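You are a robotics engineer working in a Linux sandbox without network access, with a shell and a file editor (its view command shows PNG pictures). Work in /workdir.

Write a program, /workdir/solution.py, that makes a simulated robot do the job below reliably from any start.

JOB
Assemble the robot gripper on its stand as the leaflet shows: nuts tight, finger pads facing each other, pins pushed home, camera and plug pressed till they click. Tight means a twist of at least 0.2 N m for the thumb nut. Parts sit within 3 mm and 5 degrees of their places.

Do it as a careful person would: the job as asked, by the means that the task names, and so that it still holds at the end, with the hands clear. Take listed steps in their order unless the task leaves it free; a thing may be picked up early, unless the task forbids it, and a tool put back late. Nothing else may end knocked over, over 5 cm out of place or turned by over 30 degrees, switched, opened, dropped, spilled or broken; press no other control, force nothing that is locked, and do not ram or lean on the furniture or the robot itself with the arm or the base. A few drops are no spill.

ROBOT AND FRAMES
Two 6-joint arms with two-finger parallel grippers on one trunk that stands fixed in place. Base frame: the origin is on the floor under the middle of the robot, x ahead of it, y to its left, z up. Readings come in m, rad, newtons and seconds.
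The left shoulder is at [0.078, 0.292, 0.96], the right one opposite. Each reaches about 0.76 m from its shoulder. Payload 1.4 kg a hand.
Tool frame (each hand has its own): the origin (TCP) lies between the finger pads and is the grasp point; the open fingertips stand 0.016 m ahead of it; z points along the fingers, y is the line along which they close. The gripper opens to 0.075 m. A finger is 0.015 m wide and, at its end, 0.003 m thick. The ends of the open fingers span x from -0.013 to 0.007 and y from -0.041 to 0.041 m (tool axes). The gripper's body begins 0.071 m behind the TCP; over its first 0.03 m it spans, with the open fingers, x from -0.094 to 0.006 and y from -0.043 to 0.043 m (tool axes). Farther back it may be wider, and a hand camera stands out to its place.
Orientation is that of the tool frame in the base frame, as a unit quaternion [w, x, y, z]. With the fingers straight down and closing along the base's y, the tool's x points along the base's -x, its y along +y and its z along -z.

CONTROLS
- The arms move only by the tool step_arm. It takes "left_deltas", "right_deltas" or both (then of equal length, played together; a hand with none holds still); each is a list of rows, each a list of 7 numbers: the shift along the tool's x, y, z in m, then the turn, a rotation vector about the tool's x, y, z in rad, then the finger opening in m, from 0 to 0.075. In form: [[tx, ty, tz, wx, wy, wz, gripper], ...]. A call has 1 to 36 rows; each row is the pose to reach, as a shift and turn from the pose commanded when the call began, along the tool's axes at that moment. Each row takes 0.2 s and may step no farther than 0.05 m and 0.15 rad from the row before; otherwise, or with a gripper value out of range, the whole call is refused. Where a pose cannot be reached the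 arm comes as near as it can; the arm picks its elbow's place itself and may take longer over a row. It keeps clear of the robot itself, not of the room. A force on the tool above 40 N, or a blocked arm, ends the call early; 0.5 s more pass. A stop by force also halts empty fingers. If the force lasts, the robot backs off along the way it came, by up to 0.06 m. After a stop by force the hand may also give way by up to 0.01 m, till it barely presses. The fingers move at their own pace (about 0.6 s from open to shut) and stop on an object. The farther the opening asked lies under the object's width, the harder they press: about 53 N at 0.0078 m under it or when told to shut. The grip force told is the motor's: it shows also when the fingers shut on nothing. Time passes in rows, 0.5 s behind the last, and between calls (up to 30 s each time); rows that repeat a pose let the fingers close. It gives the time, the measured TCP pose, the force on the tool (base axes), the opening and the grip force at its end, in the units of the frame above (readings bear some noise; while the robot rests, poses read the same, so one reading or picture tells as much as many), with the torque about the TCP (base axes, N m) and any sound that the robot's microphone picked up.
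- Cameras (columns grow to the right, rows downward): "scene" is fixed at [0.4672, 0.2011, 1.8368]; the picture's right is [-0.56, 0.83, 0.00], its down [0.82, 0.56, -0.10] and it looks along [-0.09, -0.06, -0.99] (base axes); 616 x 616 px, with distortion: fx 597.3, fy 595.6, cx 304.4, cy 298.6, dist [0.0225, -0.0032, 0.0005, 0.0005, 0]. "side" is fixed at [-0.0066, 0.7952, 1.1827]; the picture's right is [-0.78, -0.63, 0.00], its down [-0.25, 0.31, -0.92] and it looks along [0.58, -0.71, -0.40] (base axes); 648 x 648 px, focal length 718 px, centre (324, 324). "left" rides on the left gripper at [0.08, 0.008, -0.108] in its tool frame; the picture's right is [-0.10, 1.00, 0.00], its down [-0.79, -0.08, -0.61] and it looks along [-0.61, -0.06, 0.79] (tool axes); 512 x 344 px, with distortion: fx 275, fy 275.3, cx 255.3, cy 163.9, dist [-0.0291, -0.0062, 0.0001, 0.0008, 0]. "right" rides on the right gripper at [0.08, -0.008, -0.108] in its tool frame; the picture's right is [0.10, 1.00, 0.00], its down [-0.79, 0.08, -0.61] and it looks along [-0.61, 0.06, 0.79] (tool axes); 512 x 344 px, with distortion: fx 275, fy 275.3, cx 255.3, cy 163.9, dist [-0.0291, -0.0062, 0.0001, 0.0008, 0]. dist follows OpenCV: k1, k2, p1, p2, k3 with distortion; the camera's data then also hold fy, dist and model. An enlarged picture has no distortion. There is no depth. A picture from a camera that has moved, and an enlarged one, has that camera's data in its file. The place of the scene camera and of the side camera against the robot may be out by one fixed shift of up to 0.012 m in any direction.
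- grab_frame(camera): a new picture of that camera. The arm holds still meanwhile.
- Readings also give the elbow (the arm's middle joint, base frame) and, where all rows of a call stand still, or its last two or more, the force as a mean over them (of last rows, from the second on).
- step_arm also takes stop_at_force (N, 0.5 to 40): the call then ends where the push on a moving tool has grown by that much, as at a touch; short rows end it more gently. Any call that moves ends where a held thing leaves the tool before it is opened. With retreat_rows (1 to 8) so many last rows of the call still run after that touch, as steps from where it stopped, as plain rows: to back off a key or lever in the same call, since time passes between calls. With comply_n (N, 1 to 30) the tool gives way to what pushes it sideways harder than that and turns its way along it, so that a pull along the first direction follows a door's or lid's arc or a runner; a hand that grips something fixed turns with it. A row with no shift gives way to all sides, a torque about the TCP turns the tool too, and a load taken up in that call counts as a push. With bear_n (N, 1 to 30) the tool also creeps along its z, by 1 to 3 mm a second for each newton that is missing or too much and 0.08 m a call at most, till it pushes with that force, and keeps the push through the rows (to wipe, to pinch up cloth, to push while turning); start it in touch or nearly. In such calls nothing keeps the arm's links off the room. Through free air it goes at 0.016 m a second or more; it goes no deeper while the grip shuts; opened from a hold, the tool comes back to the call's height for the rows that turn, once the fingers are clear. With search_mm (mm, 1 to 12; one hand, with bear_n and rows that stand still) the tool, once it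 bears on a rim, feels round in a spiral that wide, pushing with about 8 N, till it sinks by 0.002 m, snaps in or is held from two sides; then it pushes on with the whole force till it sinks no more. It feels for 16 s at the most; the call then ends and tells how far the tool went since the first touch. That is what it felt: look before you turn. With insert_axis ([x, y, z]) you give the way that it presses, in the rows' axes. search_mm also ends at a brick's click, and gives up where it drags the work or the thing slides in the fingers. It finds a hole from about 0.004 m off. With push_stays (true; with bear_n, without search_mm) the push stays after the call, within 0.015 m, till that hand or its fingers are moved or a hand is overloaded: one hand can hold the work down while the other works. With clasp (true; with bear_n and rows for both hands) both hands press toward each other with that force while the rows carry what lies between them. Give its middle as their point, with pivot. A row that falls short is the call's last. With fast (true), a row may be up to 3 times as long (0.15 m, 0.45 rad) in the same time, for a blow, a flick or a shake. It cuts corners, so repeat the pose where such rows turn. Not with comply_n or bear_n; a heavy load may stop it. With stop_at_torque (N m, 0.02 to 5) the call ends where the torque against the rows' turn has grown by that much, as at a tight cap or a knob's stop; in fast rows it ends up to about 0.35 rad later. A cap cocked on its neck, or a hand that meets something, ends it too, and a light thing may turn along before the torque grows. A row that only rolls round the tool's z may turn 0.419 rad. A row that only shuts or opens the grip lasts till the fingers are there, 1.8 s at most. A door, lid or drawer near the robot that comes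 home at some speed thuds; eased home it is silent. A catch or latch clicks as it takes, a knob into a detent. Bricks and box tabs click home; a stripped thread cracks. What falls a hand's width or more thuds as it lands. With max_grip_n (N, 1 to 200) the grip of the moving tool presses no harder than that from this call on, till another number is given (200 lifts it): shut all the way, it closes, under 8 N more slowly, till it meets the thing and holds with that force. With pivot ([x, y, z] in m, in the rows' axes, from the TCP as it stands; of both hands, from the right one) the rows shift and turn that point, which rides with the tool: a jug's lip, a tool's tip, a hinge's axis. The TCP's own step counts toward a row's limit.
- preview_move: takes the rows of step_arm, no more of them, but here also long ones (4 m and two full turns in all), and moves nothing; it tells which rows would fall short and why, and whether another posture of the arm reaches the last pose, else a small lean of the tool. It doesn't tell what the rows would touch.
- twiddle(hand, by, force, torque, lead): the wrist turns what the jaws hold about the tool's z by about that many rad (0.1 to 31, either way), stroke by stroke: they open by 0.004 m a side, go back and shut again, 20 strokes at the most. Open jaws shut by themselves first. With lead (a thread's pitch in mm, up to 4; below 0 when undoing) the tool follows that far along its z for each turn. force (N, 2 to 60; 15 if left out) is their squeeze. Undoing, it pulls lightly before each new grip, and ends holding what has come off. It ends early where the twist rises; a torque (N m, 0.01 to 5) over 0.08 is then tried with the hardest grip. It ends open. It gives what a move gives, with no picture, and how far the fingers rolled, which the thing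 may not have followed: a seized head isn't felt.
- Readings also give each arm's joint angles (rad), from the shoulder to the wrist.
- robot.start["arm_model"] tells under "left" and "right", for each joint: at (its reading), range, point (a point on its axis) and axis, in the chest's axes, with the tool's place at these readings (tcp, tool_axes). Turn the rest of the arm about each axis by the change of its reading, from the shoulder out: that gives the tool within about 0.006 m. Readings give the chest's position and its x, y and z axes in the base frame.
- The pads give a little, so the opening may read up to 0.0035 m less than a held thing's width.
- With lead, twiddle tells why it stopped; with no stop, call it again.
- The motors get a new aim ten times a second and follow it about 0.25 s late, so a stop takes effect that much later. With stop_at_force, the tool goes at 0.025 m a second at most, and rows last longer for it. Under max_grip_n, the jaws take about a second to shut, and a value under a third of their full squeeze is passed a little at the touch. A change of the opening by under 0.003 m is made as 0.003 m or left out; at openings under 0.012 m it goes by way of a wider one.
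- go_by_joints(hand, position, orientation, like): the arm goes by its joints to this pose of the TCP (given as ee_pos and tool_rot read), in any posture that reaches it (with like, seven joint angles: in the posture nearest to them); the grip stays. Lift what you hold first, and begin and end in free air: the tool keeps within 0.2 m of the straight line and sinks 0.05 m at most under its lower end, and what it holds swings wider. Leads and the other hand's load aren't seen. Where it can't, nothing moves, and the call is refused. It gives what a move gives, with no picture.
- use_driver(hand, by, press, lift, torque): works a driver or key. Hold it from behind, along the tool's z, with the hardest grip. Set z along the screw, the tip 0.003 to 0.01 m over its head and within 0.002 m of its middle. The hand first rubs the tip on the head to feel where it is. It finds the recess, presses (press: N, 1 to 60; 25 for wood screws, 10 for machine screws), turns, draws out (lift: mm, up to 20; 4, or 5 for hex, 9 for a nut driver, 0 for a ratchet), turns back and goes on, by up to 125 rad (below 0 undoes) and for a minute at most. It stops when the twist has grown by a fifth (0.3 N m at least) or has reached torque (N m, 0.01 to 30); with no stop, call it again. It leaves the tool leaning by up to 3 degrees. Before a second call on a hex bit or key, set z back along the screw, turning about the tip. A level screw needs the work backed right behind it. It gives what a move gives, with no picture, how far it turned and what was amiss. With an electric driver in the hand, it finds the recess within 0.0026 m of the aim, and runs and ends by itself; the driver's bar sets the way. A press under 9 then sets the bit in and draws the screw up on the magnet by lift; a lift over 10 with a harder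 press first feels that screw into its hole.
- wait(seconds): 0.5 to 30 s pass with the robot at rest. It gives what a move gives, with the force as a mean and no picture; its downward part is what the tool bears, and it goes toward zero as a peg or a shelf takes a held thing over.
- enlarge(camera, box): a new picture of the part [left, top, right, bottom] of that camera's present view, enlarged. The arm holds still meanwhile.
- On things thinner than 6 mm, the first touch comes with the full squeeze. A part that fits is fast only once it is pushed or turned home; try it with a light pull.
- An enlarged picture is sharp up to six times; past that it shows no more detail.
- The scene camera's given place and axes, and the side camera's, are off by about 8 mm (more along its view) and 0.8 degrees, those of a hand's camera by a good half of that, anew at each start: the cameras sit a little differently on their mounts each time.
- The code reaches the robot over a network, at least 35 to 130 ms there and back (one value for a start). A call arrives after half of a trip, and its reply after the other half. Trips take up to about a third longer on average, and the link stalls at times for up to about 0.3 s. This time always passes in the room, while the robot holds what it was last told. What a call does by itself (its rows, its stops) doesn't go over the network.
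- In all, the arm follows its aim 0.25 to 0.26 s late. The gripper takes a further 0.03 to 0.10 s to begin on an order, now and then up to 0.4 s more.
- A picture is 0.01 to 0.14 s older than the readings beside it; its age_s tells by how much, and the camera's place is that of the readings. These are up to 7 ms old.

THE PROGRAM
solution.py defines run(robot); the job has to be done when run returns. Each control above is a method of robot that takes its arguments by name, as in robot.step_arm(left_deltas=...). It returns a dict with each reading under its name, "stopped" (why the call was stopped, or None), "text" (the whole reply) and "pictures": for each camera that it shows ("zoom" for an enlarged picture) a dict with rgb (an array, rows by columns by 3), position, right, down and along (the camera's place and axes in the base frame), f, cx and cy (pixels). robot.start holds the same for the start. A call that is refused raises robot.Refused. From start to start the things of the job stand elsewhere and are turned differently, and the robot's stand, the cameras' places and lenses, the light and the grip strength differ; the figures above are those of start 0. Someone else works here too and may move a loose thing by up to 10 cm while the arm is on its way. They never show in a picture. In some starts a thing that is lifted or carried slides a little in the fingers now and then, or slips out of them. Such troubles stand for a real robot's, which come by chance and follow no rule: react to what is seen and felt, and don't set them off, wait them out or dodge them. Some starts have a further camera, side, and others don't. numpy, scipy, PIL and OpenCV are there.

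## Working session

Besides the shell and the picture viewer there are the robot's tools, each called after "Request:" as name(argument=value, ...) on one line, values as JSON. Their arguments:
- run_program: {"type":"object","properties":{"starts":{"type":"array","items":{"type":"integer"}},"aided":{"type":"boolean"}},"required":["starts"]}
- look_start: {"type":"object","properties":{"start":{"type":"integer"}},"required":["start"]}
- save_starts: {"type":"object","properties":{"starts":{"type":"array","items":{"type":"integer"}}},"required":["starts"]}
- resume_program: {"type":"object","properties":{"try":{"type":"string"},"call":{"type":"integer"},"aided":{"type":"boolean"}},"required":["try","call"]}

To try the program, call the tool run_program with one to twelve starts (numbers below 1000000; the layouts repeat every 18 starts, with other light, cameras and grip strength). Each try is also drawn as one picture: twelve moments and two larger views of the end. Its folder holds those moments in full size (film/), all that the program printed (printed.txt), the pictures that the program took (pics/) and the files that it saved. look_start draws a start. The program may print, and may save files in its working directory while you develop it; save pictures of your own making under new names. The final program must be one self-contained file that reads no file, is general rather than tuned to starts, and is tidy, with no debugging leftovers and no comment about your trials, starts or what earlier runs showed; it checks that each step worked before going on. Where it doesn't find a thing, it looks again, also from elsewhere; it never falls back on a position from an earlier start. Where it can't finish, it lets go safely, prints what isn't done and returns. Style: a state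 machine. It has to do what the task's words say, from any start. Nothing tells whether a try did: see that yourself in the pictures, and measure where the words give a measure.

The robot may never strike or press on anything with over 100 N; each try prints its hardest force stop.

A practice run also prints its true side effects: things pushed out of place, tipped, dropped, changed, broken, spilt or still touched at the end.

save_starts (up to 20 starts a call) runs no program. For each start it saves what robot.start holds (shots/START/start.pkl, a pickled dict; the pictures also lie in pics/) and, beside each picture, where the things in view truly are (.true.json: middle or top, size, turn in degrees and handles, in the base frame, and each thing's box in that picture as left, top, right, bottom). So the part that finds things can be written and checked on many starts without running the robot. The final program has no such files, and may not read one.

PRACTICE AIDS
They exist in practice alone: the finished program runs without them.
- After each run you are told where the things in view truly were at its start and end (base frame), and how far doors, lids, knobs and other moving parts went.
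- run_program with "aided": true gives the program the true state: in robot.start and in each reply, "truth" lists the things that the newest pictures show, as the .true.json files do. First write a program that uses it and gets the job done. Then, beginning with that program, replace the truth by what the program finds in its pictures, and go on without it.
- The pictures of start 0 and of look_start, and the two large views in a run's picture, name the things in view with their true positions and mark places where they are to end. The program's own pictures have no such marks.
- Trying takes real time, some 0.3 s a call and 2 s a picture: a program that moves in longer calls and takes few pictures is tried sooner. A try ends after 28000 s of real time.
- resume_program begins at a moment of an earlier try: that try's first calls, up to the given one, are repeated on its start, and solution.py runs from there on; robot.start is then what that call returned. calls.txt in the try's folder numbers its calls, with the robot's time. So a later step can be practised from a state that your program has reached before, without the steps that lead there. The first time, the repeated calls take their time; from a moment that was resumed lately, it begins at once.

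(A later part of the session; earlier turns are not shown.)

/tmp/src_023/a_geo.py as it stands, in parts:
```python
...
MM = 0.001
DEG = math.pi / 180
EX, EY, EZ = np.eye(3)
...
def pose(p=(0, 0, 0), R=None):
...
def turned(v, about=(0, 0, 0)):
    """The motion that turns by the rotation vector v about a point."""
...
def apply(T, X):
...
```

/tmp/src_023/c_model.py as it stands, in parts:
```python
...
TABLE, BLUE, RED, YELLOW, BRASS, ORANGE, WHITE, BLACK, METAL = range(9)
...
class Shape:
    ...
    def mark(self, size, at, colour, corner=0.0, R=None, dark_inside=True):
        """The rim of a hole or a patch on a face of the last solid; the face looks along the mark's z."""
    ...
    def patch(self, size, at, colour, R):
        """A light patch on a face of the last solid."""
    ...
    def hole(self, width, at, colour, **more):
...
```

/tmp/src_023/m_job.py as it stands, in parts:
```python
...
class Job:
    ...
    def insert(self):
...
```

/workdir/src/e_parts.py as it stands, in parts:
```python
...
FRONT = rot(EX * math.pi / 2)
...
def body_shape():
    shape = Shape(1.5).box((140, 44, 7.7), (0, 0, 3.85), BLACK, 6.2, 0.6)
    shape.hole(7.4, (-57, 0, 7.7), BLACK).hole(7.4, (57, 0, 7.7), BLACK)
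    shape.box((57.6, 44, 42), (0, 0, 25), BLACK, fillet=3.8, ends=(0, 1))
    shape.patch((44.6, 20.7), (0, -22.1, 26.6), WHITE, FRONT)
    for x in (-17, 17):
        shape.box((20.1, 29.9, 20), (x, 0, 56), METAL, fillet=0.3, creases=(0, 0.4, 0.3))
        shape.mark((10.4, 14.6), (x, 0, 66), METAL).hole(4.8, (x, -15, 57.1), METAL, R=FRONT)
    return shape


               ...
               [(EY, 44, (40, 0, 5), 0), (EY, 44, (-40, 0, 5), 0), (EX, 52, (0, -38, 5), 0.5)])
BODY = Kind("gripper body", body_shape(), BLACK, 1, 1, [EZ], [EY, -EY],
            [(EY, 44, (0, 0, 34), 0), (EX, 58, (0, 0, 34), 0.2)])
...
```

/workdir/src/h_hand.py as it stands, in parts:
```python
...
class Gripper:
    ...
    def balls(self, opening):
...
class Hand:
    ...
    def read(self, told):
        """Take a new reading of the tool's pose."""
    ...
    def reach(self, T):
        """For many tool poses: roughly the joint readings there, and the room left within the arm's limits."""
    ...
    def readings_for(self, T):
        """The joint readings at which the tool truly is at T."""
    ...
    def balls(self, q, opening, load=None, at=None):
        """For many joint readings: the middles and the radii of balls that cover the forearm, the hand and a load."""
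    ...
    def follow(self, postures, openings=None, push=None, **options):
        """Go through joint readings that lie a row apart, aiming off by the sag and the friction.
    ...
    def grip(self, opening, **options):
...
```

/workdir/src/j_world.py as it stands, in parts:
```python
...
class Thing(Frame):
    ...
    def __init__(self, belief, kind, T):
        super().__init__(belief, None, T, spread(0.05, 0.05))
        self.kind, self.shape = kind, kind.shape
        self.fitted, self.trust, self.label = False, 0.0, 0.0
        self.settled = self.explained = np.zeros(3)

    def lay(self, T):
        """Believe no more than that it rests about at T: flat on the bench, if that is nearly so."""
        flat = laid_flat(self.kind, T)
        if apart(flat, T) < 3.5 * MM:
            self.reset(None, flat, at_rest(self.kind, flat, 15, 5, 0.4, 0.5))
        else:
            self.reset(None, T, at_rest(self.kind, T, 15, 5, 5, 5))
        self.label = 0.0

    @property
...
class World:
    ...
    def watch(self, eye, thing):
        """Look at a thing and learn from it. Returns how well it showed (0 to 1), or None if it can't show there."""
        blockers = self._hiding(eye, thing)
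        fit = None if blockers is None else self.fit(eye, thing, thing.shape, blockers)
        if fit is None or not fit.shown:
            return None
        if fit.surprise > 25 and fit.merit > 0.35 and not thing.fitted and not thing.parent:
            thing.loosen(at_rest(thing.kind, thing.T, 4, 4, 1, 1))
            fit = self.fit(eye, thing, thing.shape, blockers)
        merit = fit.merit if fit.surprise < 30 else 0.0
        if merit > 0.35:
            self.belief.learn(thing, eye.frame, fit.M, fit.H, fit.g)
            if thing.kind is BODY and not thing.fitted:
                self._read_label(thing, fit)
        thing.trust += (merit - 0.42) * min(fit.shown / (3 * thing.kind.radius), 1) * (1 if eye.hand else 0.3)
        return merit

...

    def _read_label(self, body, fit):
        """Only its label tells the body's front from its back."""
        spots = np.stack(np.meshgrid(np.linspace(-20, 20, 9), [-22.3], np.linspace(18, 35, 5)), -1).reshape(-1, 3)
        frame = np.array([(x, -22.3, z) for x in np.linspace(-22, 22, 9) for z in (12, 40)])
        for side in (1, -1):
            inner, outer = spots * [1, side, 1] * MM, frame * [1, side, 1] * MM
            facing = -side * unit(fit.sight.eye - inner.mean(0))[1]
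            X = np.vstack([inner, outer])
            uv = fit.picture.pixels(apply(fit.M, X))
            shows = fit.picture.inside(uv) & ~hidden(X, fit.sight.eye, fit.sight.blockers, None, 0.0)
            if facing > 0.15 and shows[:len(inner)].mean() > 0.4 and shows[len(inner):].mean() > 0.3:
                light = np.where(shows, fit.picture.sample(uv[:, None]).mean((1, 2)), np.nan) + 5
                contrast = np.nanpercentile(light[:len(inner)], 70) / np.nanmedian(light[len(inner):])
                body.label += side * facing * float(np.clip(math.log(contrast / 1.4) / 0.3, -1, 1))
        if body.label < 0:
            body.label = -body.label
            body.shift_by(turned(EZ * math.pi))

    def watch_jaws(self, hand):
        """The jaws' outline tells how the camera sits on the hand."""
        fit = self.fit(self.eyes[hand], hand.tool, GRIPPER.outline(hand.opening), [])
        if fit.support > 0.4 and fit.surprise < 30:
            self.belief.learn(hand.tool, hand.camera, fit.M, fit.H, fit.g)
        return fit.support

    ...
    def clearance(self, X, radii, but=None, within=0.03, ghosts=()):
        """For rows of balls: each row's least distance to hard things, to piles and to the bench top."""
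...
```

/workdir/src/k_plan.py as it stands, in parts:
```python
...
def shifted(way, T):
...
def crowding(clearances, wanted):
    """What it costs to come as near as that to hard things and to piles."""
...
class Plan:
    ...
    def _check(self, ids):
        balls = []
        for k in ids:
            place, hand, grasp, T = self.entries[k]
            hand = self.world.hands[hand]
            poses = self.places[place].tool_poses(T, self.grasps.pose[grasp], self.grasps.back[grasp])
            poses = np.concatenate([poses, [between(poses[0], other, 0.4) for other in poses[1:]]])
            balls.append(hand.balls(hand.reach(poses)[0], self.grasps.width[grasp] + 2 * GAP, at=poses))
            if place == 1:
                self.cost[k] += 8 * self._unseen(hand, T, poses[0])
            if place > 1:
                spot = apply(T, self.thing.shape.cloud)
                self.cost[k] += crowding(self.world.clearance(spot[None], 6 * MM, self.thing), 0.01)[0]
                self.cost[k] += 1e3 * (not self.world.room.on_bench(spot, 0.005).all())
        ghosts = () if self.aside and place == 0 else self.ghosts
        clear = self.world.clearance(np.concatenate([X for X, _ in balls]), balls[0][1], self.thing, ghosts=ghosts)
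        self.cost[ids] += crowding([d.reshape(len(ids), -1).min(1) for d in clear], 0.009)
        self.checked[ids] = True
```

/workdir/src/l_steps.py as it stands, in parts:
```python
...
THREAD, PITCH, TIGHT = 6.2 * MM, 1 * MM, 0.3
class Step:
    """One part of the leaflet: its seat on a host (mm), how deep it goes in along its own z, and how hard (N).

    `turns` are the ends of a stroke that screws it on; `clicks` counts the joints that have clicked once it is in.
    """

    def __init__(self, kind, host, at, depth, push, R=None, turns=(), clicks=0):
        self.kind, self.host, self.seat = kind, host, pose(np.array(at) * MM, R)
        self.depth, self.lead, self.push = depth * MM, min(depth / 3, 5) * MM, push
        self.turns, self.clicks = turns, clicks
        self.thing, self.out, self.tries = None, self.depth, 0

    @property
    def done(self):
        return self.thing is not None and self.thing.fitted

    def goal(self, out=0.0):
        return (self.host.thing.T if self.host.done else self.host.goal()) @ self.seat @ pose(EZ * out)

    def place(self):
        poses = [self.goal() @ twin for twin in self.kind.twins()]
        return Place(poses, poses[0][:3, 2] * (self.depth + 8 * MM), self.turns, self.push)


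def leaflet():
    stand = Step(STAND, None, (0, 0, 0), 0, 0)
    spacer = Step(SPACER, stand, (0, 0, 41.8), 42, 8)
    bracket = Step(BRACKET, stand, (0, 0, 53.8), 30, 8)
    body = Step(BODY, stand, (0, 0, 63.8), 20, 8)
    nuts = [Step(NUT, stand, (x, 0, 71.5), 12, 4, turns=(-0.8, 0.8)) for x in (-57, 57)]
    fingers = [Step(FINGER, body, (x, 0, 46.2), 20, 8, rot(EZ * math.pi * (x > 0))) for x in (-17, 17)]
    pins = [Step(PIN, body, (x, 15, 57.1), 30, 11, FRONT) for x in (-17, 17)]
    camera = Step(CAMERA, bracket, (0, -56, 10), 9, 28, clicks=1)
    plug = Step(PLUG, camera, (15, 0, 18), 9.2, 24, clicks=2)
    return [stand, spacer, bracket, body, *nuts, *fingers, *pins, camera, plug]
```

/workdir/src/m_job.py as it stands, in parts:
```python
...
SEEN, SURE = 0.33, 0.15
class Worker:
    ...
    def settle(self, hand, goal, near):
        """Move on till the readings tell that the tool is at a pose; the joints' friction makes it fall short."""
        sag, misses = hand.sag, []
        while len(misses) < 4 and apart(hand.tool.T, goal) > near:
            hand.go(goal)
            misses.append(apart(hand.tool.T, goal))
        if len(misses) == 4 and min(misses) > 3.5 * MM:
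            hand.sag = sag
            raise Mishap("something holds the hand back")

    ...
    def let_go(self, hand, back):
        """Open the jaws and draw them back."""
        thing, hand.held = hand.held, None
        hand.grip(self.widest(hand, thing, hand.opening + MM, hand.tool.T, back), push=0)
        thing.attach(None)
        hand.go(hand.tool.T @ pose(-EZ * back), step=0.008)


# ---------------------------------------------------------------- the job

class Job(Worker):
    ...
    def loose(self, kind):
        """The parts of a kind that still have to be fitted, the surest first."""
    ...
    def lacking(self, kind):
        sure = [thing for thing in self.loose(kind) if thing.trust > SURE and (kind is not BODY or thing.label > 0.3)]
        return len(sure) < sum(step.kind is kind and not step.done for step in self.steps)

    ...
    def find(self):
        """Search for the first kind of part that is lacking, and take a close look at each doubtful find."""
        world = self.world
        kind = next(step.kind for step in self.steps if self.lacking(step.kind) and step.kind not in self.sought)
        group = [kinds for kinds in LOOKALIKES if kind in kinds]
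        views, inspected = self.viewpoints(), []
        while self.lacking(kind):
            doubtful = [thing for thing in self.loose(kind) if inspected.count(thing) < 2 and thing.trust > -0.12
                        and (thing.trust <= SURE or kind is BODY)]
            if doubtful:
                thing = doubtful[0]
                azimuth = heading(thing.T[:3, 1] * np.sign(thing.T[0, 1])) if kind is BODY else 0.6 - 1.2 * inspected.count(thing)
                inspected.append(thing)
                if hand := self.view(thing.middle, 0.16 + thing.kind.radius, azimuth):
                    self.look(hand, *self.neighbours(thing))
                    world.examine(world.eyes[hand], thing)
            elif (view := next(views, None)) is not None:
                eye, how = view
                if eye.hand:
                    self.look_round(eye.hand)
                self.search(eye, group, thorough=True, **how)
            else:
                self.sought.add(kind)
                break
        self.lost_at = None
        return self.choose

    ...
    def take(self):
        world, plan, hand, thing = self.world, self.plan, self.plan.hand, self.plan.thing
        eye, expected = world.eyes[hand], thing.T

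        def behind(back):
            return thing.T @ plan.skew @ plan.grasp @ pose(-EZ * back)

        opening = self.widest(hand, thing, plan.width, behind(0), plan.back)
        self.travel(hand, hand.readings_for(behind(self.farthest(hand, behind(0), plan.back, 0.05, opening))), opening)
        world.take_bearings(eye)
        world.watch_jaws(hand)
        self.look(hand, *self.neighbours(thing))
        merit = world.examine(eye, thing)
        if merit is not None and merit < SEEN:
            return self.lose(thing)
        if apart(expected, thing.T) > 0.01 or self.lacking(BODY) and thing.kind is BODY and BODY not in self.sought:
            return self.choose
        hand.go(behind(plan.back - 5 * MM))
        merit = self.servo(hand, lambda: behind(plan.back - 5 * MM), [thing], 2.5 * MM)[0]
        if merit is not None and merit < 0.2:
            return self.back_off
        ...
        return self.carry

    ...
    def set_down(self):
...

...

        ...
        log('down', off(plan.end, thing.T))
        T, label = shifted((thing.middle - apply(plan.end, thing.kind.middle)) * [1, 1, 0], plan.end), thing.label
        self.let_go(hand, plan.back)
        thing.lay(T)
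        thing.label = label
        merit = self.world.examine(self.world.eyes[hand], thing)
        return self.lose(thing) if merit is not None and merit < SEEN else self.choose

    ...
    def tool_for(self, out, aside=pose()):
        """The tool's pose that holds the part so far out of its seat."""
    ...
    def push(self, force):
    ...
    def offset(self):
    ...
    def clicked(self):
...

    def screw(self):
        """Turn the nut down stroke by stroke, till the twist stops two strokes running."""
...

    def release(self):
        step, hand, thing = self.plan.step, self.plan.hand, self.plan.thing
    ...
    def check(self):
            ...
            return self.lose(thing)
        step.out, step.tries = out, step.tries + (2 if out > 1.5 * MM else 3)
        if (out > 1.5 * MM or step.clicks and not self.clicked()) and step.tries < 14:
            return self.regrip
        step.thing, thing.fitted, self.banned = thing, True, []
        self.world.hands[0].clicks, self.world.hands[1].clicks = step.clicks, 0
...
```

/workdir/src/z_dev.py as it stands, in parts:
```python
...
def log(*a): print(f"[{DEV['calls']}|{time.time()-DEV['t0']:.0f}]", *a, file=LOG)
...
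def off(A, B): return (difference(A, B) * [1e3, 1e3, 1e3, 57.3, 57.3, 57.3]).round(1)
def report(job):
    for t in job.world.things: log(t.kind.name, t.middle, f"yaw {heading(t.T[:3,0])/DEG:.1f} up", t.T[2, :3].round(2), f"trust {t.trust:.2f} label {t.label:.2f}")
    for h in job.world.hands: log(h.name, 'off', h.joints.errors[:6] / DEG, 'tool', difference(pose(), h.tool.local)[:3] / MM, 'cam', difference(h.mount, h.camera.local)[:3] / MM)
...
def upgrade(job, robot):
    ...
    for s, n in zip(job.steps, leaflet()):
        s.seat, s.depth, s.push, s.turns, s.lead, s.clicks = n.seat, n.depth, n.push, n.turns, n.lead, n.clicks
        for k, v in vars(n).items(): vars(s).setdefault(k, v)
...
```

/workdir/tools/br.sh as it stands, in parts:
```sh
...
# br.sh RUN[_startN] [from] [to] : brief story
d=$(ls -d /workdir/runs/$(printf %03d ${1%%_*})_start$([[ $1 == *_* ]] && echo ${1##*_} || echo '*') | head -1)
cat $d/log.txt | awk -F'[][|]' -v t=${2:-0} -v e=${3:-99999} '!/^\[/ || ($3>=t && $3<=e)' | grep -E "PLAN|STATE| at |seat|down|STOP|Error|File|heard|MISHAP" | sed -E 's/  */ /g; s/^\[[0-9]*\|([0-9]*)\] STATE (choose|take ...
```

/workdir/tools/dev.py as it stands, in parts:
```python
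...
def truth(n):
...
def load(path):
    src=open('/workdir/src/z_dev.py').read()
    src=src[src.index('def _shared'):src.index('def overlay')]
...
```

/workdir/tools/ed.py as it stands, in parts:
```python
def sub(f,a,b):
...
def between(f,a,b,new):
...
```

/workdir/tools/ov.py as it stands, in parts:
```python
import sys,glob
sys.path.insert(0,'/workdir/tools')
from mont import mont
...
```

View /workdir/start0/pics/000_side.png

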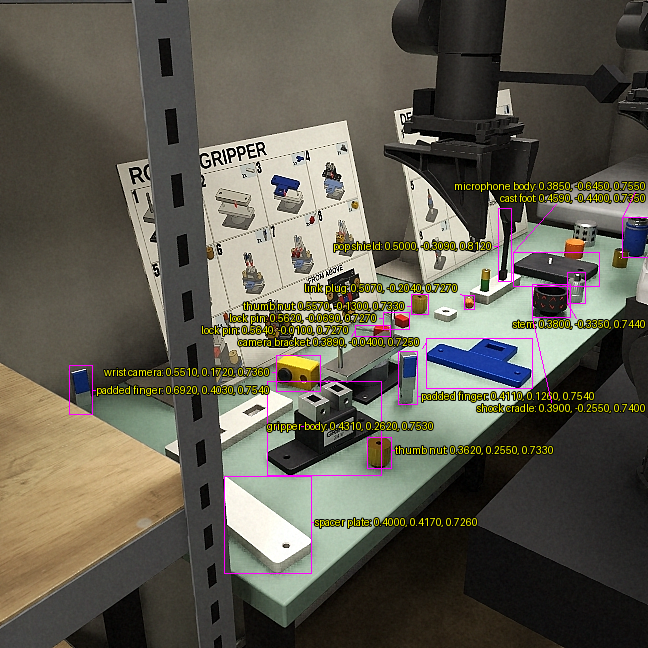

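```bash
cd /workdir && cat > /tmp/e.py <<'EOF'
import sys; sys.path.insert(0,'/workdir/tools')
from ed import *
# 1. body is the same from both sides
sub('e_parts.py','''    shape.patch((44.6, 20.7), (0, -22.1, 26.6), WHITE, FRONT)
''','''    shape.patch((44.6, 20.7), (0, -22.1, 26.6), WHITE, FRONT).patch((44.6, 20.7), (0, 22.1, 26.6), WHITE, FRONT.T)
''')
sub('e_parts.py','''        shape.mark((10.4, 14.6), (x, 0, 66), METAL).hole(4.8, (x, -15, 57.1), METAL, R=FRONT)
''','''        shape.mark((10.4, 14.6), (x, 0, 66), METAL)
        shape.hole(4.8, (x, -15, 57.1), METAL, R=FRONT).hole(4.8, (x, 15, 57.1), METAL, R=FRONT.T)
''')
sub('e_parts.py','BLACK, 1, 1, [EZ], [EY, -EY],','BLACK, 1, 2, [EZ], [EY],')
sub('j_world.py','self.fitted, self.trust, self.label = False, 0.0, 0.0','self.fitted, self.trust = False, 0.0')
sub('j_world.py','        self.label = 0.0\n','')
sub('j_world.py','''            if thing.kind is BODY and not thing.fitted:
                self._read_label(thing, fit)
''','')
between('j_world.py','    def _read_label','    def watch_jaws','')
sub('m_job.py',' if thing.trust > SURE and (kind is not BODY or thing.label > 0.3)]',' if thing.trust > SURE]')
between('m_job.py','            doubtful = [thing','                inspected.append','''            doubtful = [thing for thing in self.loose(kind) if inspected.count(thing) < 2 and -0.12 < thing.trust <= SURE]
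            if doubtful:
                thing = doubtful[0]
                azimuth = 0.6 - 1.2 * inspected.count(thing)
''')
sub('m_job.py',' > 0.01 or self.lacking(BODY) and thing.kind is BODY and BODY not in self.sought:',' > 0.01:')
sub('m_job.py','T, label = shifted((thing.middle - apply(plan.end, thing.kind.middle)) * [1, 1, 0], plan.end), thing.label','T = shifted((thing.middle - apply(plan.end, thing.kind.middle)) * [1, 1, 0], plan.end)')
sub('m_job.py','        thing.label = label\n','')
sub('z_dev.py',' label {t.label:.2f}','')
# 2. nut strokes
sub('l_steps.py','turns=(-0.8, 0.8)','turns=(-0.55, 0.55)')
sub('k_plan.py','''        self.cost[ids] += crowding([d.reshape(len(ids), -1).min(1) for d in clear], 0.009)''','''        turning = place == 1 and len(self.step.turns) > 0
        self.cost[ids] += crowding([d.reshape(len(ids), -1).min(1) for d in clear], 0.009) * (1 + 2 * turning)''')
sub('m_job.py','min(misses) > 3.5 * MM:','min(misses) > near + 2.5 * MM:')
between('m_job.py','    def screw(self):','    def release','''    def stroke_end(self, way, opening):
        """How far the open jaws can turn round the nut in one direction, and stay clear of the body."""
        hand, turns = self.plan.hand, way * np.linspace(0, 0.85, 18)
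        poses = np.array([self.tool_for(0, turned(EZ * turn)) for turn in turns])
        q, room = hand.reach(poses)
        clear = self.world.clearance(*hand.balls(q, opening, at=poses), self.plan.thing)[0]
        return turns[max(np.cumprod((room > 0.05) & (clear > min(4 * MM, clear[0] - MM))).sum() - 1, 5)]

    def screw(self):
        """Turn the nut down stroke by stroke, till the twist stops two strokes running."""
        step, hand, thing, opening = self.plan.step, self.plan.hand, self.plan.thing, self.plan.width + 9 * MM
        low, high = self.stroke_end(-1, opening), self.stroke_end(1, opening)

        def arc(end):
            begin = self.offset()[5]
            turns = np.linspace(begin, end, int(abs(end - begin) / 0.135) + 2)[1:]
            return np.array([hand.readings_for(self.tool_for(step.out, turned(EZ * turn))) for turn in turns])

        log('at range', low / DEG, high / DEG)
        step.out, stops = float(np.clip(step.out, 0, THREAD)), 0
        hand.follow(arc(low), push=self.push(2))
        for _ in range(int((step.out / PITCH + 2.5) * 2 * math.pi / (high - low))):
            hand.follow(np.vstack([[hand.q] * 2, arc(high)]), opening)
            self.settle(hand, self.tool_for(step.out, turned(EZ * high)), 5 * MM)
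            log('at back', off(step.goal(step.out), thing.T))
            begin = self.offset()[5]
            stopped = hand.follow(np.vstack([[hand.q] * 2, arc(low)]), 0, push=0, stop_at_torque=TIGHT)["stopped"]
            turn = begin - self.offset()[5]
            step.out = max(step.out - PITCH * turn / (2 * math.pi), 0)
            log('at stroke', round(turn / DEG), bool(stopped), off(step.goal(step.out), thing.T))
            stops = stops + 1 if stopped else 0
            step.tight = stops > 1 and turn < 40 * DEG
            if step.tight:
                break
        hand.follow(np.array([hand.q] * 2), opening, push=0)
        hand.follow(arc(0))
        return self.release

''')
# 3. what counts as home
between('l_steps.py','    """One part of the leaflet','    @property','''    """One part of the leaflet: its seat on a host (mm), how deep it goes in along its own z, and how hard (N).

    It is home when it is seen to stand out by less than `slack` (mm). `turns` are the ends of a stroke that screws
    it on; `clicks` counts the joints that have clicked once it is in.
    """

    def __init__(self, kind, host, at, depth, push, R=None, slack=1.5, turns=(), clicks=0):
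        self.kind, self.host, self.seat = kind, host, pose(np.array(at) * MM, R)
        self.depth, self.lead, self.push, self.slack = depth * MM, min(depth / 3, 5) * MM, push, slack * MM
        self.turns, self.clicks = turns, clicks
        self.thing, self.out, self.tight, self.tries = None, self.depth, False, 0

''')
sub('l_steps.py','42, 8)','42, 8, slack=3)')
sub('l_steps.py','30, 8)','30, 8, slack=3)')
sub('l_steps.py','(0, 0, 63.8), 20, 8)','(0, 0, 63.8), 20, 8, slack=3)')
sub('l_steps.py','30, 11, FRONT)','30, 11, FRONT, slack=1.8)')
between('m_job.py','        step.out, step.tries = out,','        step.thing, thing.fitted','''        home = out < step.slack and (self.clicked() if step.clicks else step.tight or not step.turns)
        step.out, step.tries = out, step.tries + (2 if out > step.slack else 3)
        if not home and step.tries < 14:
            return self.regrip
''')
sub('m_job.py','''        thing, hand.held = hand.held, None
        if thing:
            hand.grip(0, push=0)
        if thing and hand.opening > 3 * MM:
            hand.held = thing
            if self.engaged:
                return self.release
            thing''','''        if hand.held and self.engaged:
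            return self.release
        thing, hand.held = hand.held, None
        if thing:
            hand.grip(0, push=0)
        if thing and hand.opening > 3 * MM:
            hand.held = thing
            thing''')
sub('z_dev.py','s.seat, s.depth, s.push, s.turns, s.lead, s.clicks = n.seat, n.depth, n.push, n.turns, n.lead, n.clicks','s.seat, s.depth, s.push, s.turns, s.lead, s.clicks, s.slack = n.seat, n.depth, n.push, n.turns, n.lead, n.clicks, n.slack')
EOF
python3 /tmp/e.py && tools/build.sh && sed -n 1,182p src/c_model.py | grep -n "def \|class " ; cat src/g_fit.py
```

```text
2703 solution.py
10:class Shape:
18:    def __init__(self, step=1.0):
25:    def _edges(self, T, core, tangent, n1, n2, radius, colour, weights, mark=False):
32:    def _ring(self, a, b, corner):
50:    def box(self, size, at, colour, corner=0.0, fillet=0.0, R=None, ends=(1, 1), creases=(0, 0, 0)):
84:    def rod(self, width, low, high, colour, at=(0, 0), fillet=0.0, **more):
87:    def mark(self, size, at, colour, corner=0.0, R=None, dark_inside=True):
94:    def patch(self, size, at, colour, R):
103:    def line(self, a, b, facing, outward):
111:    def hole(self, width, at, colour, **more):
114:    def distance(self, X):
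124:def hull(points):
131:def hidden(points, eye, solids, own=None, margin=-0.25 * MM):
149:def moved(solids, T):
154:def visible_edges(shape, eye, blockers, skip):
178:def in_the_way(solids, middle, radius):


# ---------------------------------------------------------------- fitting a shape to a picture

def coarseness(radius, reach=0):
    """How far to shrink a picture to look for a thing of this radius within this reach (pixels)."""
    need = max(radius / 20, reach / BORDER)
    return next((shrink for shrink in (1, 2, 3, 4, 6, 8, 12) if shrink >= need), 16)


def slide(picture, shape, M, S, blockers, shrink):
    """The best score that sliding the shape over the picture finds, given the covariance S of M, and its pose."""
    sight = Sight(picture, shape, M, blockers, 1.5 * shrink)
    if len(sight.X) < 8:
        return 0.0, M
    A = sight.motion(M).mean(0)
    C = A @ S @ A.T + np.eye(2) * shrink ** 2 / 4
    reach = int(min(3 * math.sqrt(np.linalg.eigvalsh(C)[1]) / shrink + 1, BORDER))
    shifts = np.stack(np.meshgrid(*[np.arange(-reach, reach + 1) * shrink] * 2), -1)
    scores = shift_scores(picture, sight.probes(M, shrink), reach, shrink)
    scores = scores - 0.025 * (shifts @ np.linalg.inv(C) * shifts).sum(-1)
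    best = np.unravel_index(scores.argmax(), scores.shape)
    return float(scores[best]), nudge(M, S @ A.T @ np.linalg.solve(C, shifts[best]))


class Fit:
    """A shape fitted to a picture, from its expected pose M in the camera's frame and the covariance S of that.

    `support` is the share of its edges that were found, `likeness` tells how well its colours fit, `shown` is the
    length of the edges that should show (m) and `surprise` the squared distance from M in deviations.
    """

    def __init__(self, picture, shape, M, S, blockers=(), begin=None):
        self.picture, self.M = picture, M if begin is None else begin
        self.support = self.likeness = self.surprise = self.merit = 0.0
        self.H, self.g = np.zeros((6, 6)), np.zeros(6)
        S = S + spread(0.02, 0.02)
        sight = self.sight = Sight(picture, shape, self.M, blockers)
        self.shown = len(sight.X) * sight.length
        if len(sight.X) < 10:
            self.shown = 0.0
            return
        radius = np.linalg.norm(np.ptp(sight.X, axis=0)) / 2
        finest = max(1.2, 0.3 * MM * sight.scale)
        width = 2.0 * coarseness(radius * sight.scale)
        if begin is None:
            B = sight.motion(M)
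            wobble = math.sqrt(((B @ S) * B).sum() / len(B))
            if wobble > 2 * finest:
                self.M = self._rough(shape, S, blockers, B, coarseness(radius * sight.scale, 2 * wobble))
            width = min(width, 1.5 * wobble)
        prior = np.linalg.inv(S)
        while True:
            width = max(width, finest)
            sight = self.sight = Sight(picture, shape, self.M, blockers)
            sight.look(self.M, 2.5 * width)
            for _ in range(3):
                H, g = sight.equations(self.M, width)
                self.M = nudge(self.M, np.linalg.solve(H + prior, g - prior @ difference(M, self.M)))
            if width == finest:
                break
            width /= 2
        if len(sight.X) < 10:
            self.shown = 0.0
            return
        H, g = sight.equations(self.M, width)
        self.H, self.g = self._tempered(H, g, radius)
        self.support, self.likeness = sight.support(self.M, 1.3 * width), sight.likeness(self.M)
        self.shown = len(sight.X) * sight.length
        self.surprise = float(difference(M, self.M) @ np.linalg.solve(S + self.bias, difference(M, self.M)))
        self.merit = self.support * (0.4 + 0.6 * self.likeness)

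    def place_only(self):
        """Normal equations that tell no more than where in the picture the shape is."""
        A = self.sight.motion(self.M).mean(0)
        blur = 1.5 + 0.02 * np.linalg.norm(np.ptp(self.sight.X, axis=0)) * self.sight.scale
        return A.T @ A / blur ** 2, np.zeros(6)

    def _rough(self, shape, S, blockers, B, shrink):
        """Slide the shape over the picture, for several values of its most doubtful other motion."""
        A = B.mean(0)
        rest = S - S @ A.T @ np.linalg.solve(A @ S @ A.T + np.eye(2), A @ S)
        sizes, ways = np.linalg.eig(rest @ np.einsum("nij,nik->jk", B, B) / len(B))
        way, size = ways[:, sizes.real.argmax()].real, math.sqrt(max(sizes.real.max(), 1e-9))
        way = way * size / math.sqrt(((B @ way) ** 2).sum() / len(B))
        count = min(int(size / shrink + 0.3), 5)
        tries = []
        for k in np.linspace(-2, 2, 2 * count + 1) if count else [0]:
            score, M = slide(self.picture, shape, nudge(self.M, k * way), S, blockers, shrink)
            tries.append((score - 0.025 * k * k, M))
        return max(tries, key=lambda entry: entry[0])[1]

    def _tempered(self, H, g, radius):
        """Edges are never seen quite where they are, however many samples agree."""
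        blur = 0.06 * MM + 0.15 / self.sight.scale
        middle = self.sight.X.mean(0)
        view = middle - self.sight.eye
        bias = np.zeros((6, 6))
        bias[:3, :3] = np.eye(3) * blur ** 2 + np.outer(view, view) * ((blur / radius) ** 2 + 0.001 ** 2)
        bias[3:, 3:] = np.eye(3) * ((1.5 * blur / radius) ** 2 + 0.001 ** 2)
        A = adjoint(pose(middle))
        self.bias = A @ bias @ A.T
        soften = np.linalg.inv(np.eye(6) + H @ self.bias)
        return soften @ H, soften @ g


def at_rest(kind, T, shift, turn, rise=0.2, tilt=0.3):
    """The covariance of a pose T that is doubtful along the bench (mm, degrees) and far less so out of it."""
    A = adjoint(inv(T) @ pose(apply(T, kind.middle)))
    return A @ spread([shift, shift, rise], [tilt, tilt, turn]) @ A.T


def laid_flat(kind, T):
    """The pose at rest on the bench that is nearest to T."""
    up = max(kind.rests + kind.rare_rests, key=lambda axis: axis @ T[2, :3])
    turn = T[:3, :3] @ kind.resting(up, 0, (0, 0))[:3, :3].T
    return kind.resting(up, heading(turn[:, 0]), apply(T, kind.middle))


def hunt(picture, camera, kind, spot, reach, blockers, thorough=False, rise=0.0):
    """The best fit of a resting thing of this kind within about `reach` mm of a spot; `camera` is the camera's pose.

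    A thorough hunt also tries the rarer ways to rest, and whether the thing leans on something.
    """
    blockers = in_the_way(blockers, apply(inv(camera), spot), kind.radius + reach * MM)
    camera = pose(-EZ * rise) @ camera
    shrink = coarseness(kind.radius * picture.f / np.linalg.norm(camera[:3, 3] - [*spot[:2], BENCH]) * 1.2)
    tries = []
    for up in kind.rests + kind.rare_rests * thorough:
        upright = abs(up[2]) == 1
        count = 1 if upright and kind.spin == 0 else 30 // (kind.spin if upright else 1)
        for yaw in np.arange(count) * 12 * DEG:
            T = kind.resting(up, yaw, spot)
            score, M = slide(picture, kind.shape, inv(camera) @ T, at_rest(kind, T, reach / 2, 0.1), blockers, shrink)
            tries.append((score, laid_flat(kind, camera @ M)))
    tries.sort(key=lambda entry: -entry[0])

    def fit(T, *doubt):
        return Fit(picture, kind.shape, inv(camera) @ T, at_rest(kind, T, 6, 12, *doubt), blockers, inv(camera) @ T)

    tried = []
    for score, T in tries:
        if len(tried) < 4 + 2 * thorough and score > 0.7 * tries[0][0] > 0:
            tried += [T] * all(angle(inv(T) @ other) > 20 * DEG for other in tried)
    fits = sorted((fit(T, 0.8, 0.5) for T in tried), key=lambda entry: -entry.merit)
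    if thorough and fits and fits[0].merit < 0.6:
        for T in [camera @ flat.M for flat in fits[:3]]:
            for tilt in (0 * EX, EX, -EX, EY, -EY):
                leaning = fit(turned(tilt * 14 * DEG, apply(T, kind.middle)) @ T, 5, 8)
                fits += [leaning] * (leaning.merit > fits[0].merit + 0.1)
    return max(fits, key=lambda entry: entry.merit, default=None)


def on_plane(picture, camera, uv, height):
    """Where the rays of some pixels meet a level plane; those that don't are sent far away."""
    rays = picture.ray(uv) @ camera[:3, :3].T
    return camera[:3, 3] + rays * (height - camera[2, 3]) / np.minimum(rays[..., 2:], -0.05)


def likely_spots(picture, camera, kind, region, rise):
    """Spots where something of this kind's size and colour stands out, best first; `region` tells where to look."""
    scale = picture.f / max((camera[2, 3] - BENCH) / max(-camera[2, 2], 0.5), 0.05)
    size = np.sort(kind.size)[1] * scale * (0.3 if kind.radius > 0.05 else 0.25)
    maps = picture.maps(1)[:, BORDER:-BORDER, BORDER:-BORDER]
    height = apply(kind.resting(kind.rests[0], 0, (0, 0)), kind.middle)[2] + rise
    spots = on_plane(picture, camera, np.stack(np.meshgrid(*map(np.arange, picture.size)), -1), height)
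    hue = {WHITE: 0.3, METAL: 0.3, BLACK: 1.5}.get(kind.colour, 2.5)
    mixed = ((1 - maps[TABLE] + hue * maps[kind.colour]) / (1 + hue) * region(spots)).astype(np.float32)
    response = cv2.GaussianBlur(mixed, (0, 0), size) - cv2.GaussianBlur(mixed, (0, 0), 2.5 * size)
    response *= cv2.GaussianBlur(maps[TABLE], (0, 0), 0.03 * scale) > 0.12
    peaks = (response == cv2.dilate(response, np.ones((2 * int(2 * size) + 3,) * 2))) & (response > 0.03)
    return spots[peaks][np.argsort(-response[peaks])]
```

```bash
cd /workdir && tools/br.sh 034_4 60 330 | cut -c1-1500; grep -n "cand" runs/034_start4/log.txt | cut -c1-170 | head -60
```

```text
4:[8|12] cand scene stand 0.60 [0.491 0.11 ]
7:[10|14] cand scene bracket 0.67 [ 0.402 -0.04 ]
9:[13|19] cand scene body 0.69 [0.454 0.31 ]
11:[19|25] cand scene tray 0.80 [0.537 0.312] | plate 0.79 [0.362 0.292] | plate 0.34 [0.686 0.305] | plate 0.28 [ 0.506 -0.3  ]
14:[26|32] cand scene camera 0.70 [0.541 0.17 ]
16:[29|35] cand scene pin 0.74 [ 0.539 -0.079] | pin 0.69 [ 0.54  -0.023]
19:[40|45] cand scene nut 0.78 [0.477 0.42 ] | holder 0.60 [ 0.518 -0.139] | nut 0.46 [0.39  0.119]
23:[40|45] cand scene plug 0.45 [0.553 0.024]
25:[49|56] cand scene finger 0.75 [0.571 0.276]
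44:[66|67] cand left 
56:[80|77] cand left 
67:[95|88] cand left 
85:[111|100] cand right 
98:[126|111] cand right finger 0.43 [0.336 0.475]
183:[205|169] cand left 
197:[217|179] cand left 
205:[226|188] cand left 
211:[236|199] cand left finger 0.39 [ 0.565 -0.351]
237:[261|217] cand left finger 0.35 [ 0.322 -0.039]
258:[282|235] cand left finger 0.62 [0.503 0.322] | finger 0.36 [0.567 0.474]
697:[549|512] cand scene 
711:[563|521] cand right nut 0.71 [0.38  0.192]
841:[647|665] cand scene 
857:[665|676] cand left 
869:[677|684] cand left 
883:[693|694] cand left 
885:[703|706] cand scene holder 0.17 [ 0.645 -0.335]
901:[725|720] cand left nut 0.42 [ 0.654 -0.044]
924:[752|740] cand right 
937:[775|755] cand left 
943:[790|766] cand left nut 0.34 [ 0.655 -0.028]
952:[805|782] cand scene holder 0.16 [ 0.645 -0.335]
966:[824|795] cand left holder 0.33 [ 0.64  -0.068]
981:[842|807] cand left holder 0.56 [0.714 0.38 ] | nut 0.21 [ 0.543 -0.274]
998:[869|831] cand left holder 0.52 [0.636 0.296]
1004:[884|843] cand left nut 0.30 [ 0.654 -0.029]
1012:[898|859] cand scene holder 0.17 [ 0.646 -0.335]
1028:[923|875] cand left holder 0.35 [0.635 0.292]
1038:[943|888] cand left holder 0.69 [ 0.52  -0.316] | nut 0.44 [ 0.649 -0.04 ]
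1056:[968|905] cand left 
1061:[982|917] cand left 
1324:[1148|1234] cand scene holder 0.17 [ 0.645 -0.335]
1340:[1169|1248] cand left 
1353:[1188|1259] cand left nut 0.29 [0.597 0.269]
1365:[1209|1272] cand left 
1371:[1224|1284] cand left holder 0.58 [ 0.719 -0.239] | nut 0.32 [ 0.654 -0.028]
1380:[1239|1299] cand scene holder 0.19 [ 0.645 -0.335]
1392:[1255|1312] cand right nut 0.44 [0.627 0.284]
1416:[1282|1333] cand left 
1422:[1297|1343] cand left 
1428:[1313|1355] cand left nut 0.37 [ 0.654 -0.03 ]
1437:[1329|1371] cand scene holder 0.20 [ 0.645 -0.335]
1452:[1352|1385] cand left holder 0.35 [0.637 0.174]
1463:[1371|1398] cand left holder 0.66 [ 0.521 -0.317]
1473:[1389|1410] cand left 
1478:[1403|1421] cand left holder 0.42 [ 0.64 -0.33]
1499:[1421|1439] cand scene holder 0.20 [ 0.645 -0.335]
1515:[1442|1452] cand left 
1528:[1461|1463] cand left 
1538:[1481|1476] cand left ls: cannot access '/workdir/runs/028_start4': No such file or directory
cat: /log.txt: No such file or directory
```

```bash
cd /workdir && sed -i 's/printf %03d ${1%%_\*}/printf %03d $((10#${1%%_*}))/' tools/br.sh && ls shots | tr '\n' ' ' && cat tools/dev.py && python3 - <<'EOF'
import json,glob,collections
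for s in range(18):
    seen={}
    for f in sorted(glob.glob(f'/workdir/shots/{s}/pics/*.true.json')):
        d=json.load(open(f))
        things=d if isinstance(d,list) else d.get('things',d)
        for t in things:
            p=t.get('middle') or t.get('top')
            seen[(t['name'],tuple(round(v,3) for v in p))]=t
    if s==0: print(list(seen.values())[0])
    out=[]
    for (n,p),t in sorted(seen.items()):
        if n in('padded finger','wrist camera','link plug','thumb nut','lock pin','spacer plate','gripper body','camera bracket'):
            out.append(f"{n.split()[-1][:4]}{(p[2]-.72)*1e3:.0f}")
    print(s,' '.join(out))
EOF
```

```text
0 1 10 11 12 13 14 15 16 17 2 3 4 5 6 7 8 9 import pickle,sys,time,json,glob
sys.path.insert(0,'/workdir/tools')
from mont import mont
for _f in sorted(glob.glob('/workdir/src/[a-y]_*.py')): exec(compile(open(_f).read(),_f,'exec'))
np.set_printoptions(precision=3,suppress=True,linewidth=200)
def draw(pic,fits,scale=1,gamma=0.7):
    im=cv2.resize((255*(pic.raw/255.)**gamma).astype(np.uint8),None,fx=scale,fy=scale,interpolation=cv2.INTER_CUBIC)
    for f in fits:
        s,M=f.sight,f.M
        if not len(s.X): continue
        uv,n=s.project(M)
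        w=s.misses(M,1.5)[1] if s.found is not None else np.ones(len(uv))
        for p,ww,k in zip(uv,w,s.kind):
            q=np.round((p+0.5)*scale-0.5).astype(int)
            if 0<=q[0]<im.shape[1]-1 and 0<=q[1]<im.shape[0]-1:
                im[q[1]:q[1]+2,q[0]:q[0]+2]=((0,255,0) if k!=CREASE else (0,255,255)) if ww>0.3 else (255,0,255)
    return im
class Fake:
    """scene camera from stored tiles"""
    def __init__(s,n):
        s.start,s.z=pickle.load(open(f'/workdir/data/s{n}.pkl','rb'));s.full=s.z[0][3];s.count=0
        s.f=s.full['f']*4;s.c=np.array([s.full['cx'],s.full['cy']])*4+100;s.m=np.zeros((2664,2664,3),np.uint8)
        for e in s.z:
            if e[1]=='tile':
                p=e[3];k=s.f/p['f'];A=np.array([[k,0,s.c[0]-.5-k*(p['cx']-.5)],[0,k,s.c[1]-.5-k*(p['cy']-.5)]])
                cv2.warpAffine(cv2.copyMakeBorder(p['rgb'],6,6,6,6,cv2.BORDER_REPLICATE),A-np.array([[0,0,6*k],[0,0,6*k]]),(2664,2664),s.t(),cv2.INTER_CUBIC)
                w=cv2.warpAffine(np.full((628,628),255,np.uint8),A-np.array([[0,0,6*k],[0,0,6*k]]),(2664,2664))
                w2=cv2.warpAffine(np.full((616,616),255,np.uint8),A,(2664,2664))
                mk=((w==255)&(s.m.max(2)==0))|(w2==255);s.m[mk]=s._t[mk]
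    def t(s):
        s._t=np.zeros_like(s.m);return s._t
    def grab_frame(s,camera): return {'pictures':{camera:s.full}}
    def enlarge(s,camera,box):
        s.count+=1
        k=616/(box[2]-box[0])/4;c=(np.array([s.full['cx'],s.full['cy']])-box[:2])*k*4
        A=np.array([[k,0,c[0]-.5-k*(s.c[0]-.5)],[0,k,c[1]-.5-k*(s.c[1]-.5)]])
        p={kk:s.full[kk] for kk in('position','right','down','along')};p.update(f=s.f*k,cx=c[0],cy=c[1],rgb=cv2.warpAffine(s.m,A,(616,616),flags=cv2.INTER_CUBIC))
        return {'pictures':{'zoom':p}}
def truth(n):
    T=[]
    for f in glob.glob(f'/workdir/shots/{n%18}/pics/*.true.json'):
        j=json.load(open(f));j=j if isinstance(j,list) else j.get('things',j)
        for t in j:
            if not any(t['name']==u['name'] and np.allclose(t['centre'],u['centre'],atol=.003) for u in T): T.append(t)
    return T
import io
def load(path):
    src=open('/workdir/src/z_dev.py').read()
    src=src[src.index('def _shared'):src.index('def overlay')]
    globals().setdefault('DEV',{});exec(src,globals());return load_state(path,None)
def room_pic(w):
    r=w.room;r._build();tb,tp=r.maps;low,high=r.low,r.high
    h=((tp[:,:,:r.air.shape[2]]==0)*np.arange(1,r.air.shape[2]+1)).max(2)
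    h=cv2.resize(h.astype(np.uint8),r.floor.shape[::-1],interpolation=cv2.INTER_NEAREST)
    im=np.zeros(r.floor.shape+(3,),np.uint8);im[r.floor]=(60,110,70);im[tb<=0]=(200,200,200)
    im[h>0]=cv2.applyColorMap((h*9).astype(np.uint8),cv2.COLORMAP_JET)[...,::-1][h>0]
    f=lambda X:((X[...,:2]-r.LOW[:2])/r.CELL).astype(int)
    for t in w.things:
        a=f(apply(inv(r.T)@t.T,t.shape.cloud)).clip(0,np.array(im.shape[:2])-1);im[a[:,0],a[:,1]]=(255,255,0) if t.trust>0.1 else (255,0,255)
    a,b=f(low),f(high);cv2.rectangle(im,(int(a[1]),int(a[0])),(int(b[1]),int(b[0])),(255,255,255))
    return np.ascontiguousarray(im.transpose(1,0,2)[::-1])
def why(p,k):
    place,hand,grasp,T=p.entries[k];w=p.world;h=w.hands[hand];g=p.grasps
    poses=p.places[place].tool_poses(T,g.pose[grasp],g.back[grasp]);q,room=h.reach(poses)
    X,r=h.balls(q,g.width[grasp]+2*GAP,at=poses);c=w.clearance(X,r,p.thing)
    flat=X.reshape(-1,3);R=np.tile(r,len(X));who=[((t.shape.distance(apply(inv(t.T),flat))-R).min(),t.kind.name) for t in w.things if t is not p.thing]+[((w.room.distances(flat)[0]-R).min(),'room')]
    return f'   pl{place} {h.name} cost {p.cost[k]:.1f} g {g.cost[grasp]:.1f} z {poses[0,:3,2].round(2)} room {room.min():.2f} hard {c[0].min()*1e3:.1f} {min(who)[1]} pile {c[1].min()*1e3:.1f} top {c[2].min()*1e3:.1f}'
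def why_all(p):
    for pl in (0,1):
        ids=np.array([k for k,e in enumerate(p.entries) if e[0]==pl],int)
        if len(ids):
            un=ids[~p.checked[ids]]
            for k in range(0,len(un),50): p._check(un[k:k+50])
            print('  n',len(ids),'ok',(p.cost[ids]<20).sum(),why(p,ids[p.cost[ids].argmin()]))
        else: print('  none',pl)Traceback (most recent call last):
  File "<stdin>", line 9, in <module>
TypeError: 'NoneType' object is not iterable
```

```bash
cd /workdir && cat > /tmp/t.py <<'EOF'
import sys; sys.path.insert(0,'/workdir/tools')
def log(*a): pass
exec(open('/workdir/tools/dev.py').read())
print(truth(0)[0])
for s in range(18):
    out=[]
    for t in sorted(truth(s),key=lambda t:t['name']):
        n=t['name']
        if n in('padded finger','wrist camera','link plug','thumb nut','lock pin','spacer plate','gripper body','camera bracket'):
            out.append(f"{n.split()[-1][:4]}{(t['centre'][2]-.72)*1e3:.0f}")
    print(s,' '.join(out))
EOF
python3 /tmp/t.py
```

```text
{'name': 'spacer plate', 'centre': [0.4, 0.417, 0.726], 'size': [0.14, 0.044, 0.012], 'yaw': -7.0, 'tilt': 0, 'foot_top_z': [0.72, 0.732], 'box': [224, 476, 311, 573]}
0 brac5 body33 plug7 pin7 pin7 fing34 fing34 plat6 nut13 nut13 came16
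1 brac5 body33 plug7 pin7 pin7 fing34 fing34 plat6 nut13 nut13 came18
2 brac5 body33 plug7 pin7 pin7 fing34 fing34 plat6 nut13 nut13 came16
3 brac5 body33 plug7 pin7 pin7 fing34 fing34 plat6 nut13 nut13 came16
4 brac5 body33 plug7 pin7 pin7 fing34 fing34 plat6 nut13 nut13 came16
5 brac5 body33 plug7 pin7 pin7 fing9 fing34 plat6 nut13 nut13 came16
6 brac5 body33 plug7 pin7 pin7 fing34 fing34 plat6 nut13 nut13 came16
7 brac5 body33 plug7 pin7 pin7 fing34 fing34 plat6 nut13 nut13 came16
8 brac5 body33 plug7 pin7 pin7 fing34 fing34 plat6 nut13 nut13 came16
9 brac5 body33 plug7 pin7 pin7 fing34 fing40 plat6 nut13 nut13 came16
10 brac5 body33 plug7 pin7 pin7 fing34 fing34 plat6 nut13 nut13 came16
11 brac5 body33 plug7 pin7 pin7 fing34 fing34 plat6 nut13 nut13 came16
12 brac5 body33 plug7 pin7 pin7 fing34 fing34 plat6 nut13 nut13 came16
13 brac5 body33 plug7 pin7 pin7 fing34 fing34 plat6 nut13 nut13 came16
14 brac5 body33 plug7 pin7 pin7 fing34 fing34 plat6 nut13 nut13 came16
15 brac5 body33 plug7 pin7 pin7 fing34 fing34 plat6 nut13 nut13 came16
16 brac5 body33 plug7 pin7 pin7 fing34 fing34 plat6 nut13 nut13 came16
17 brac5 body33 plug7 pin7 pin7 fing34 fing34 plat6 nut13 nut13 came16
```

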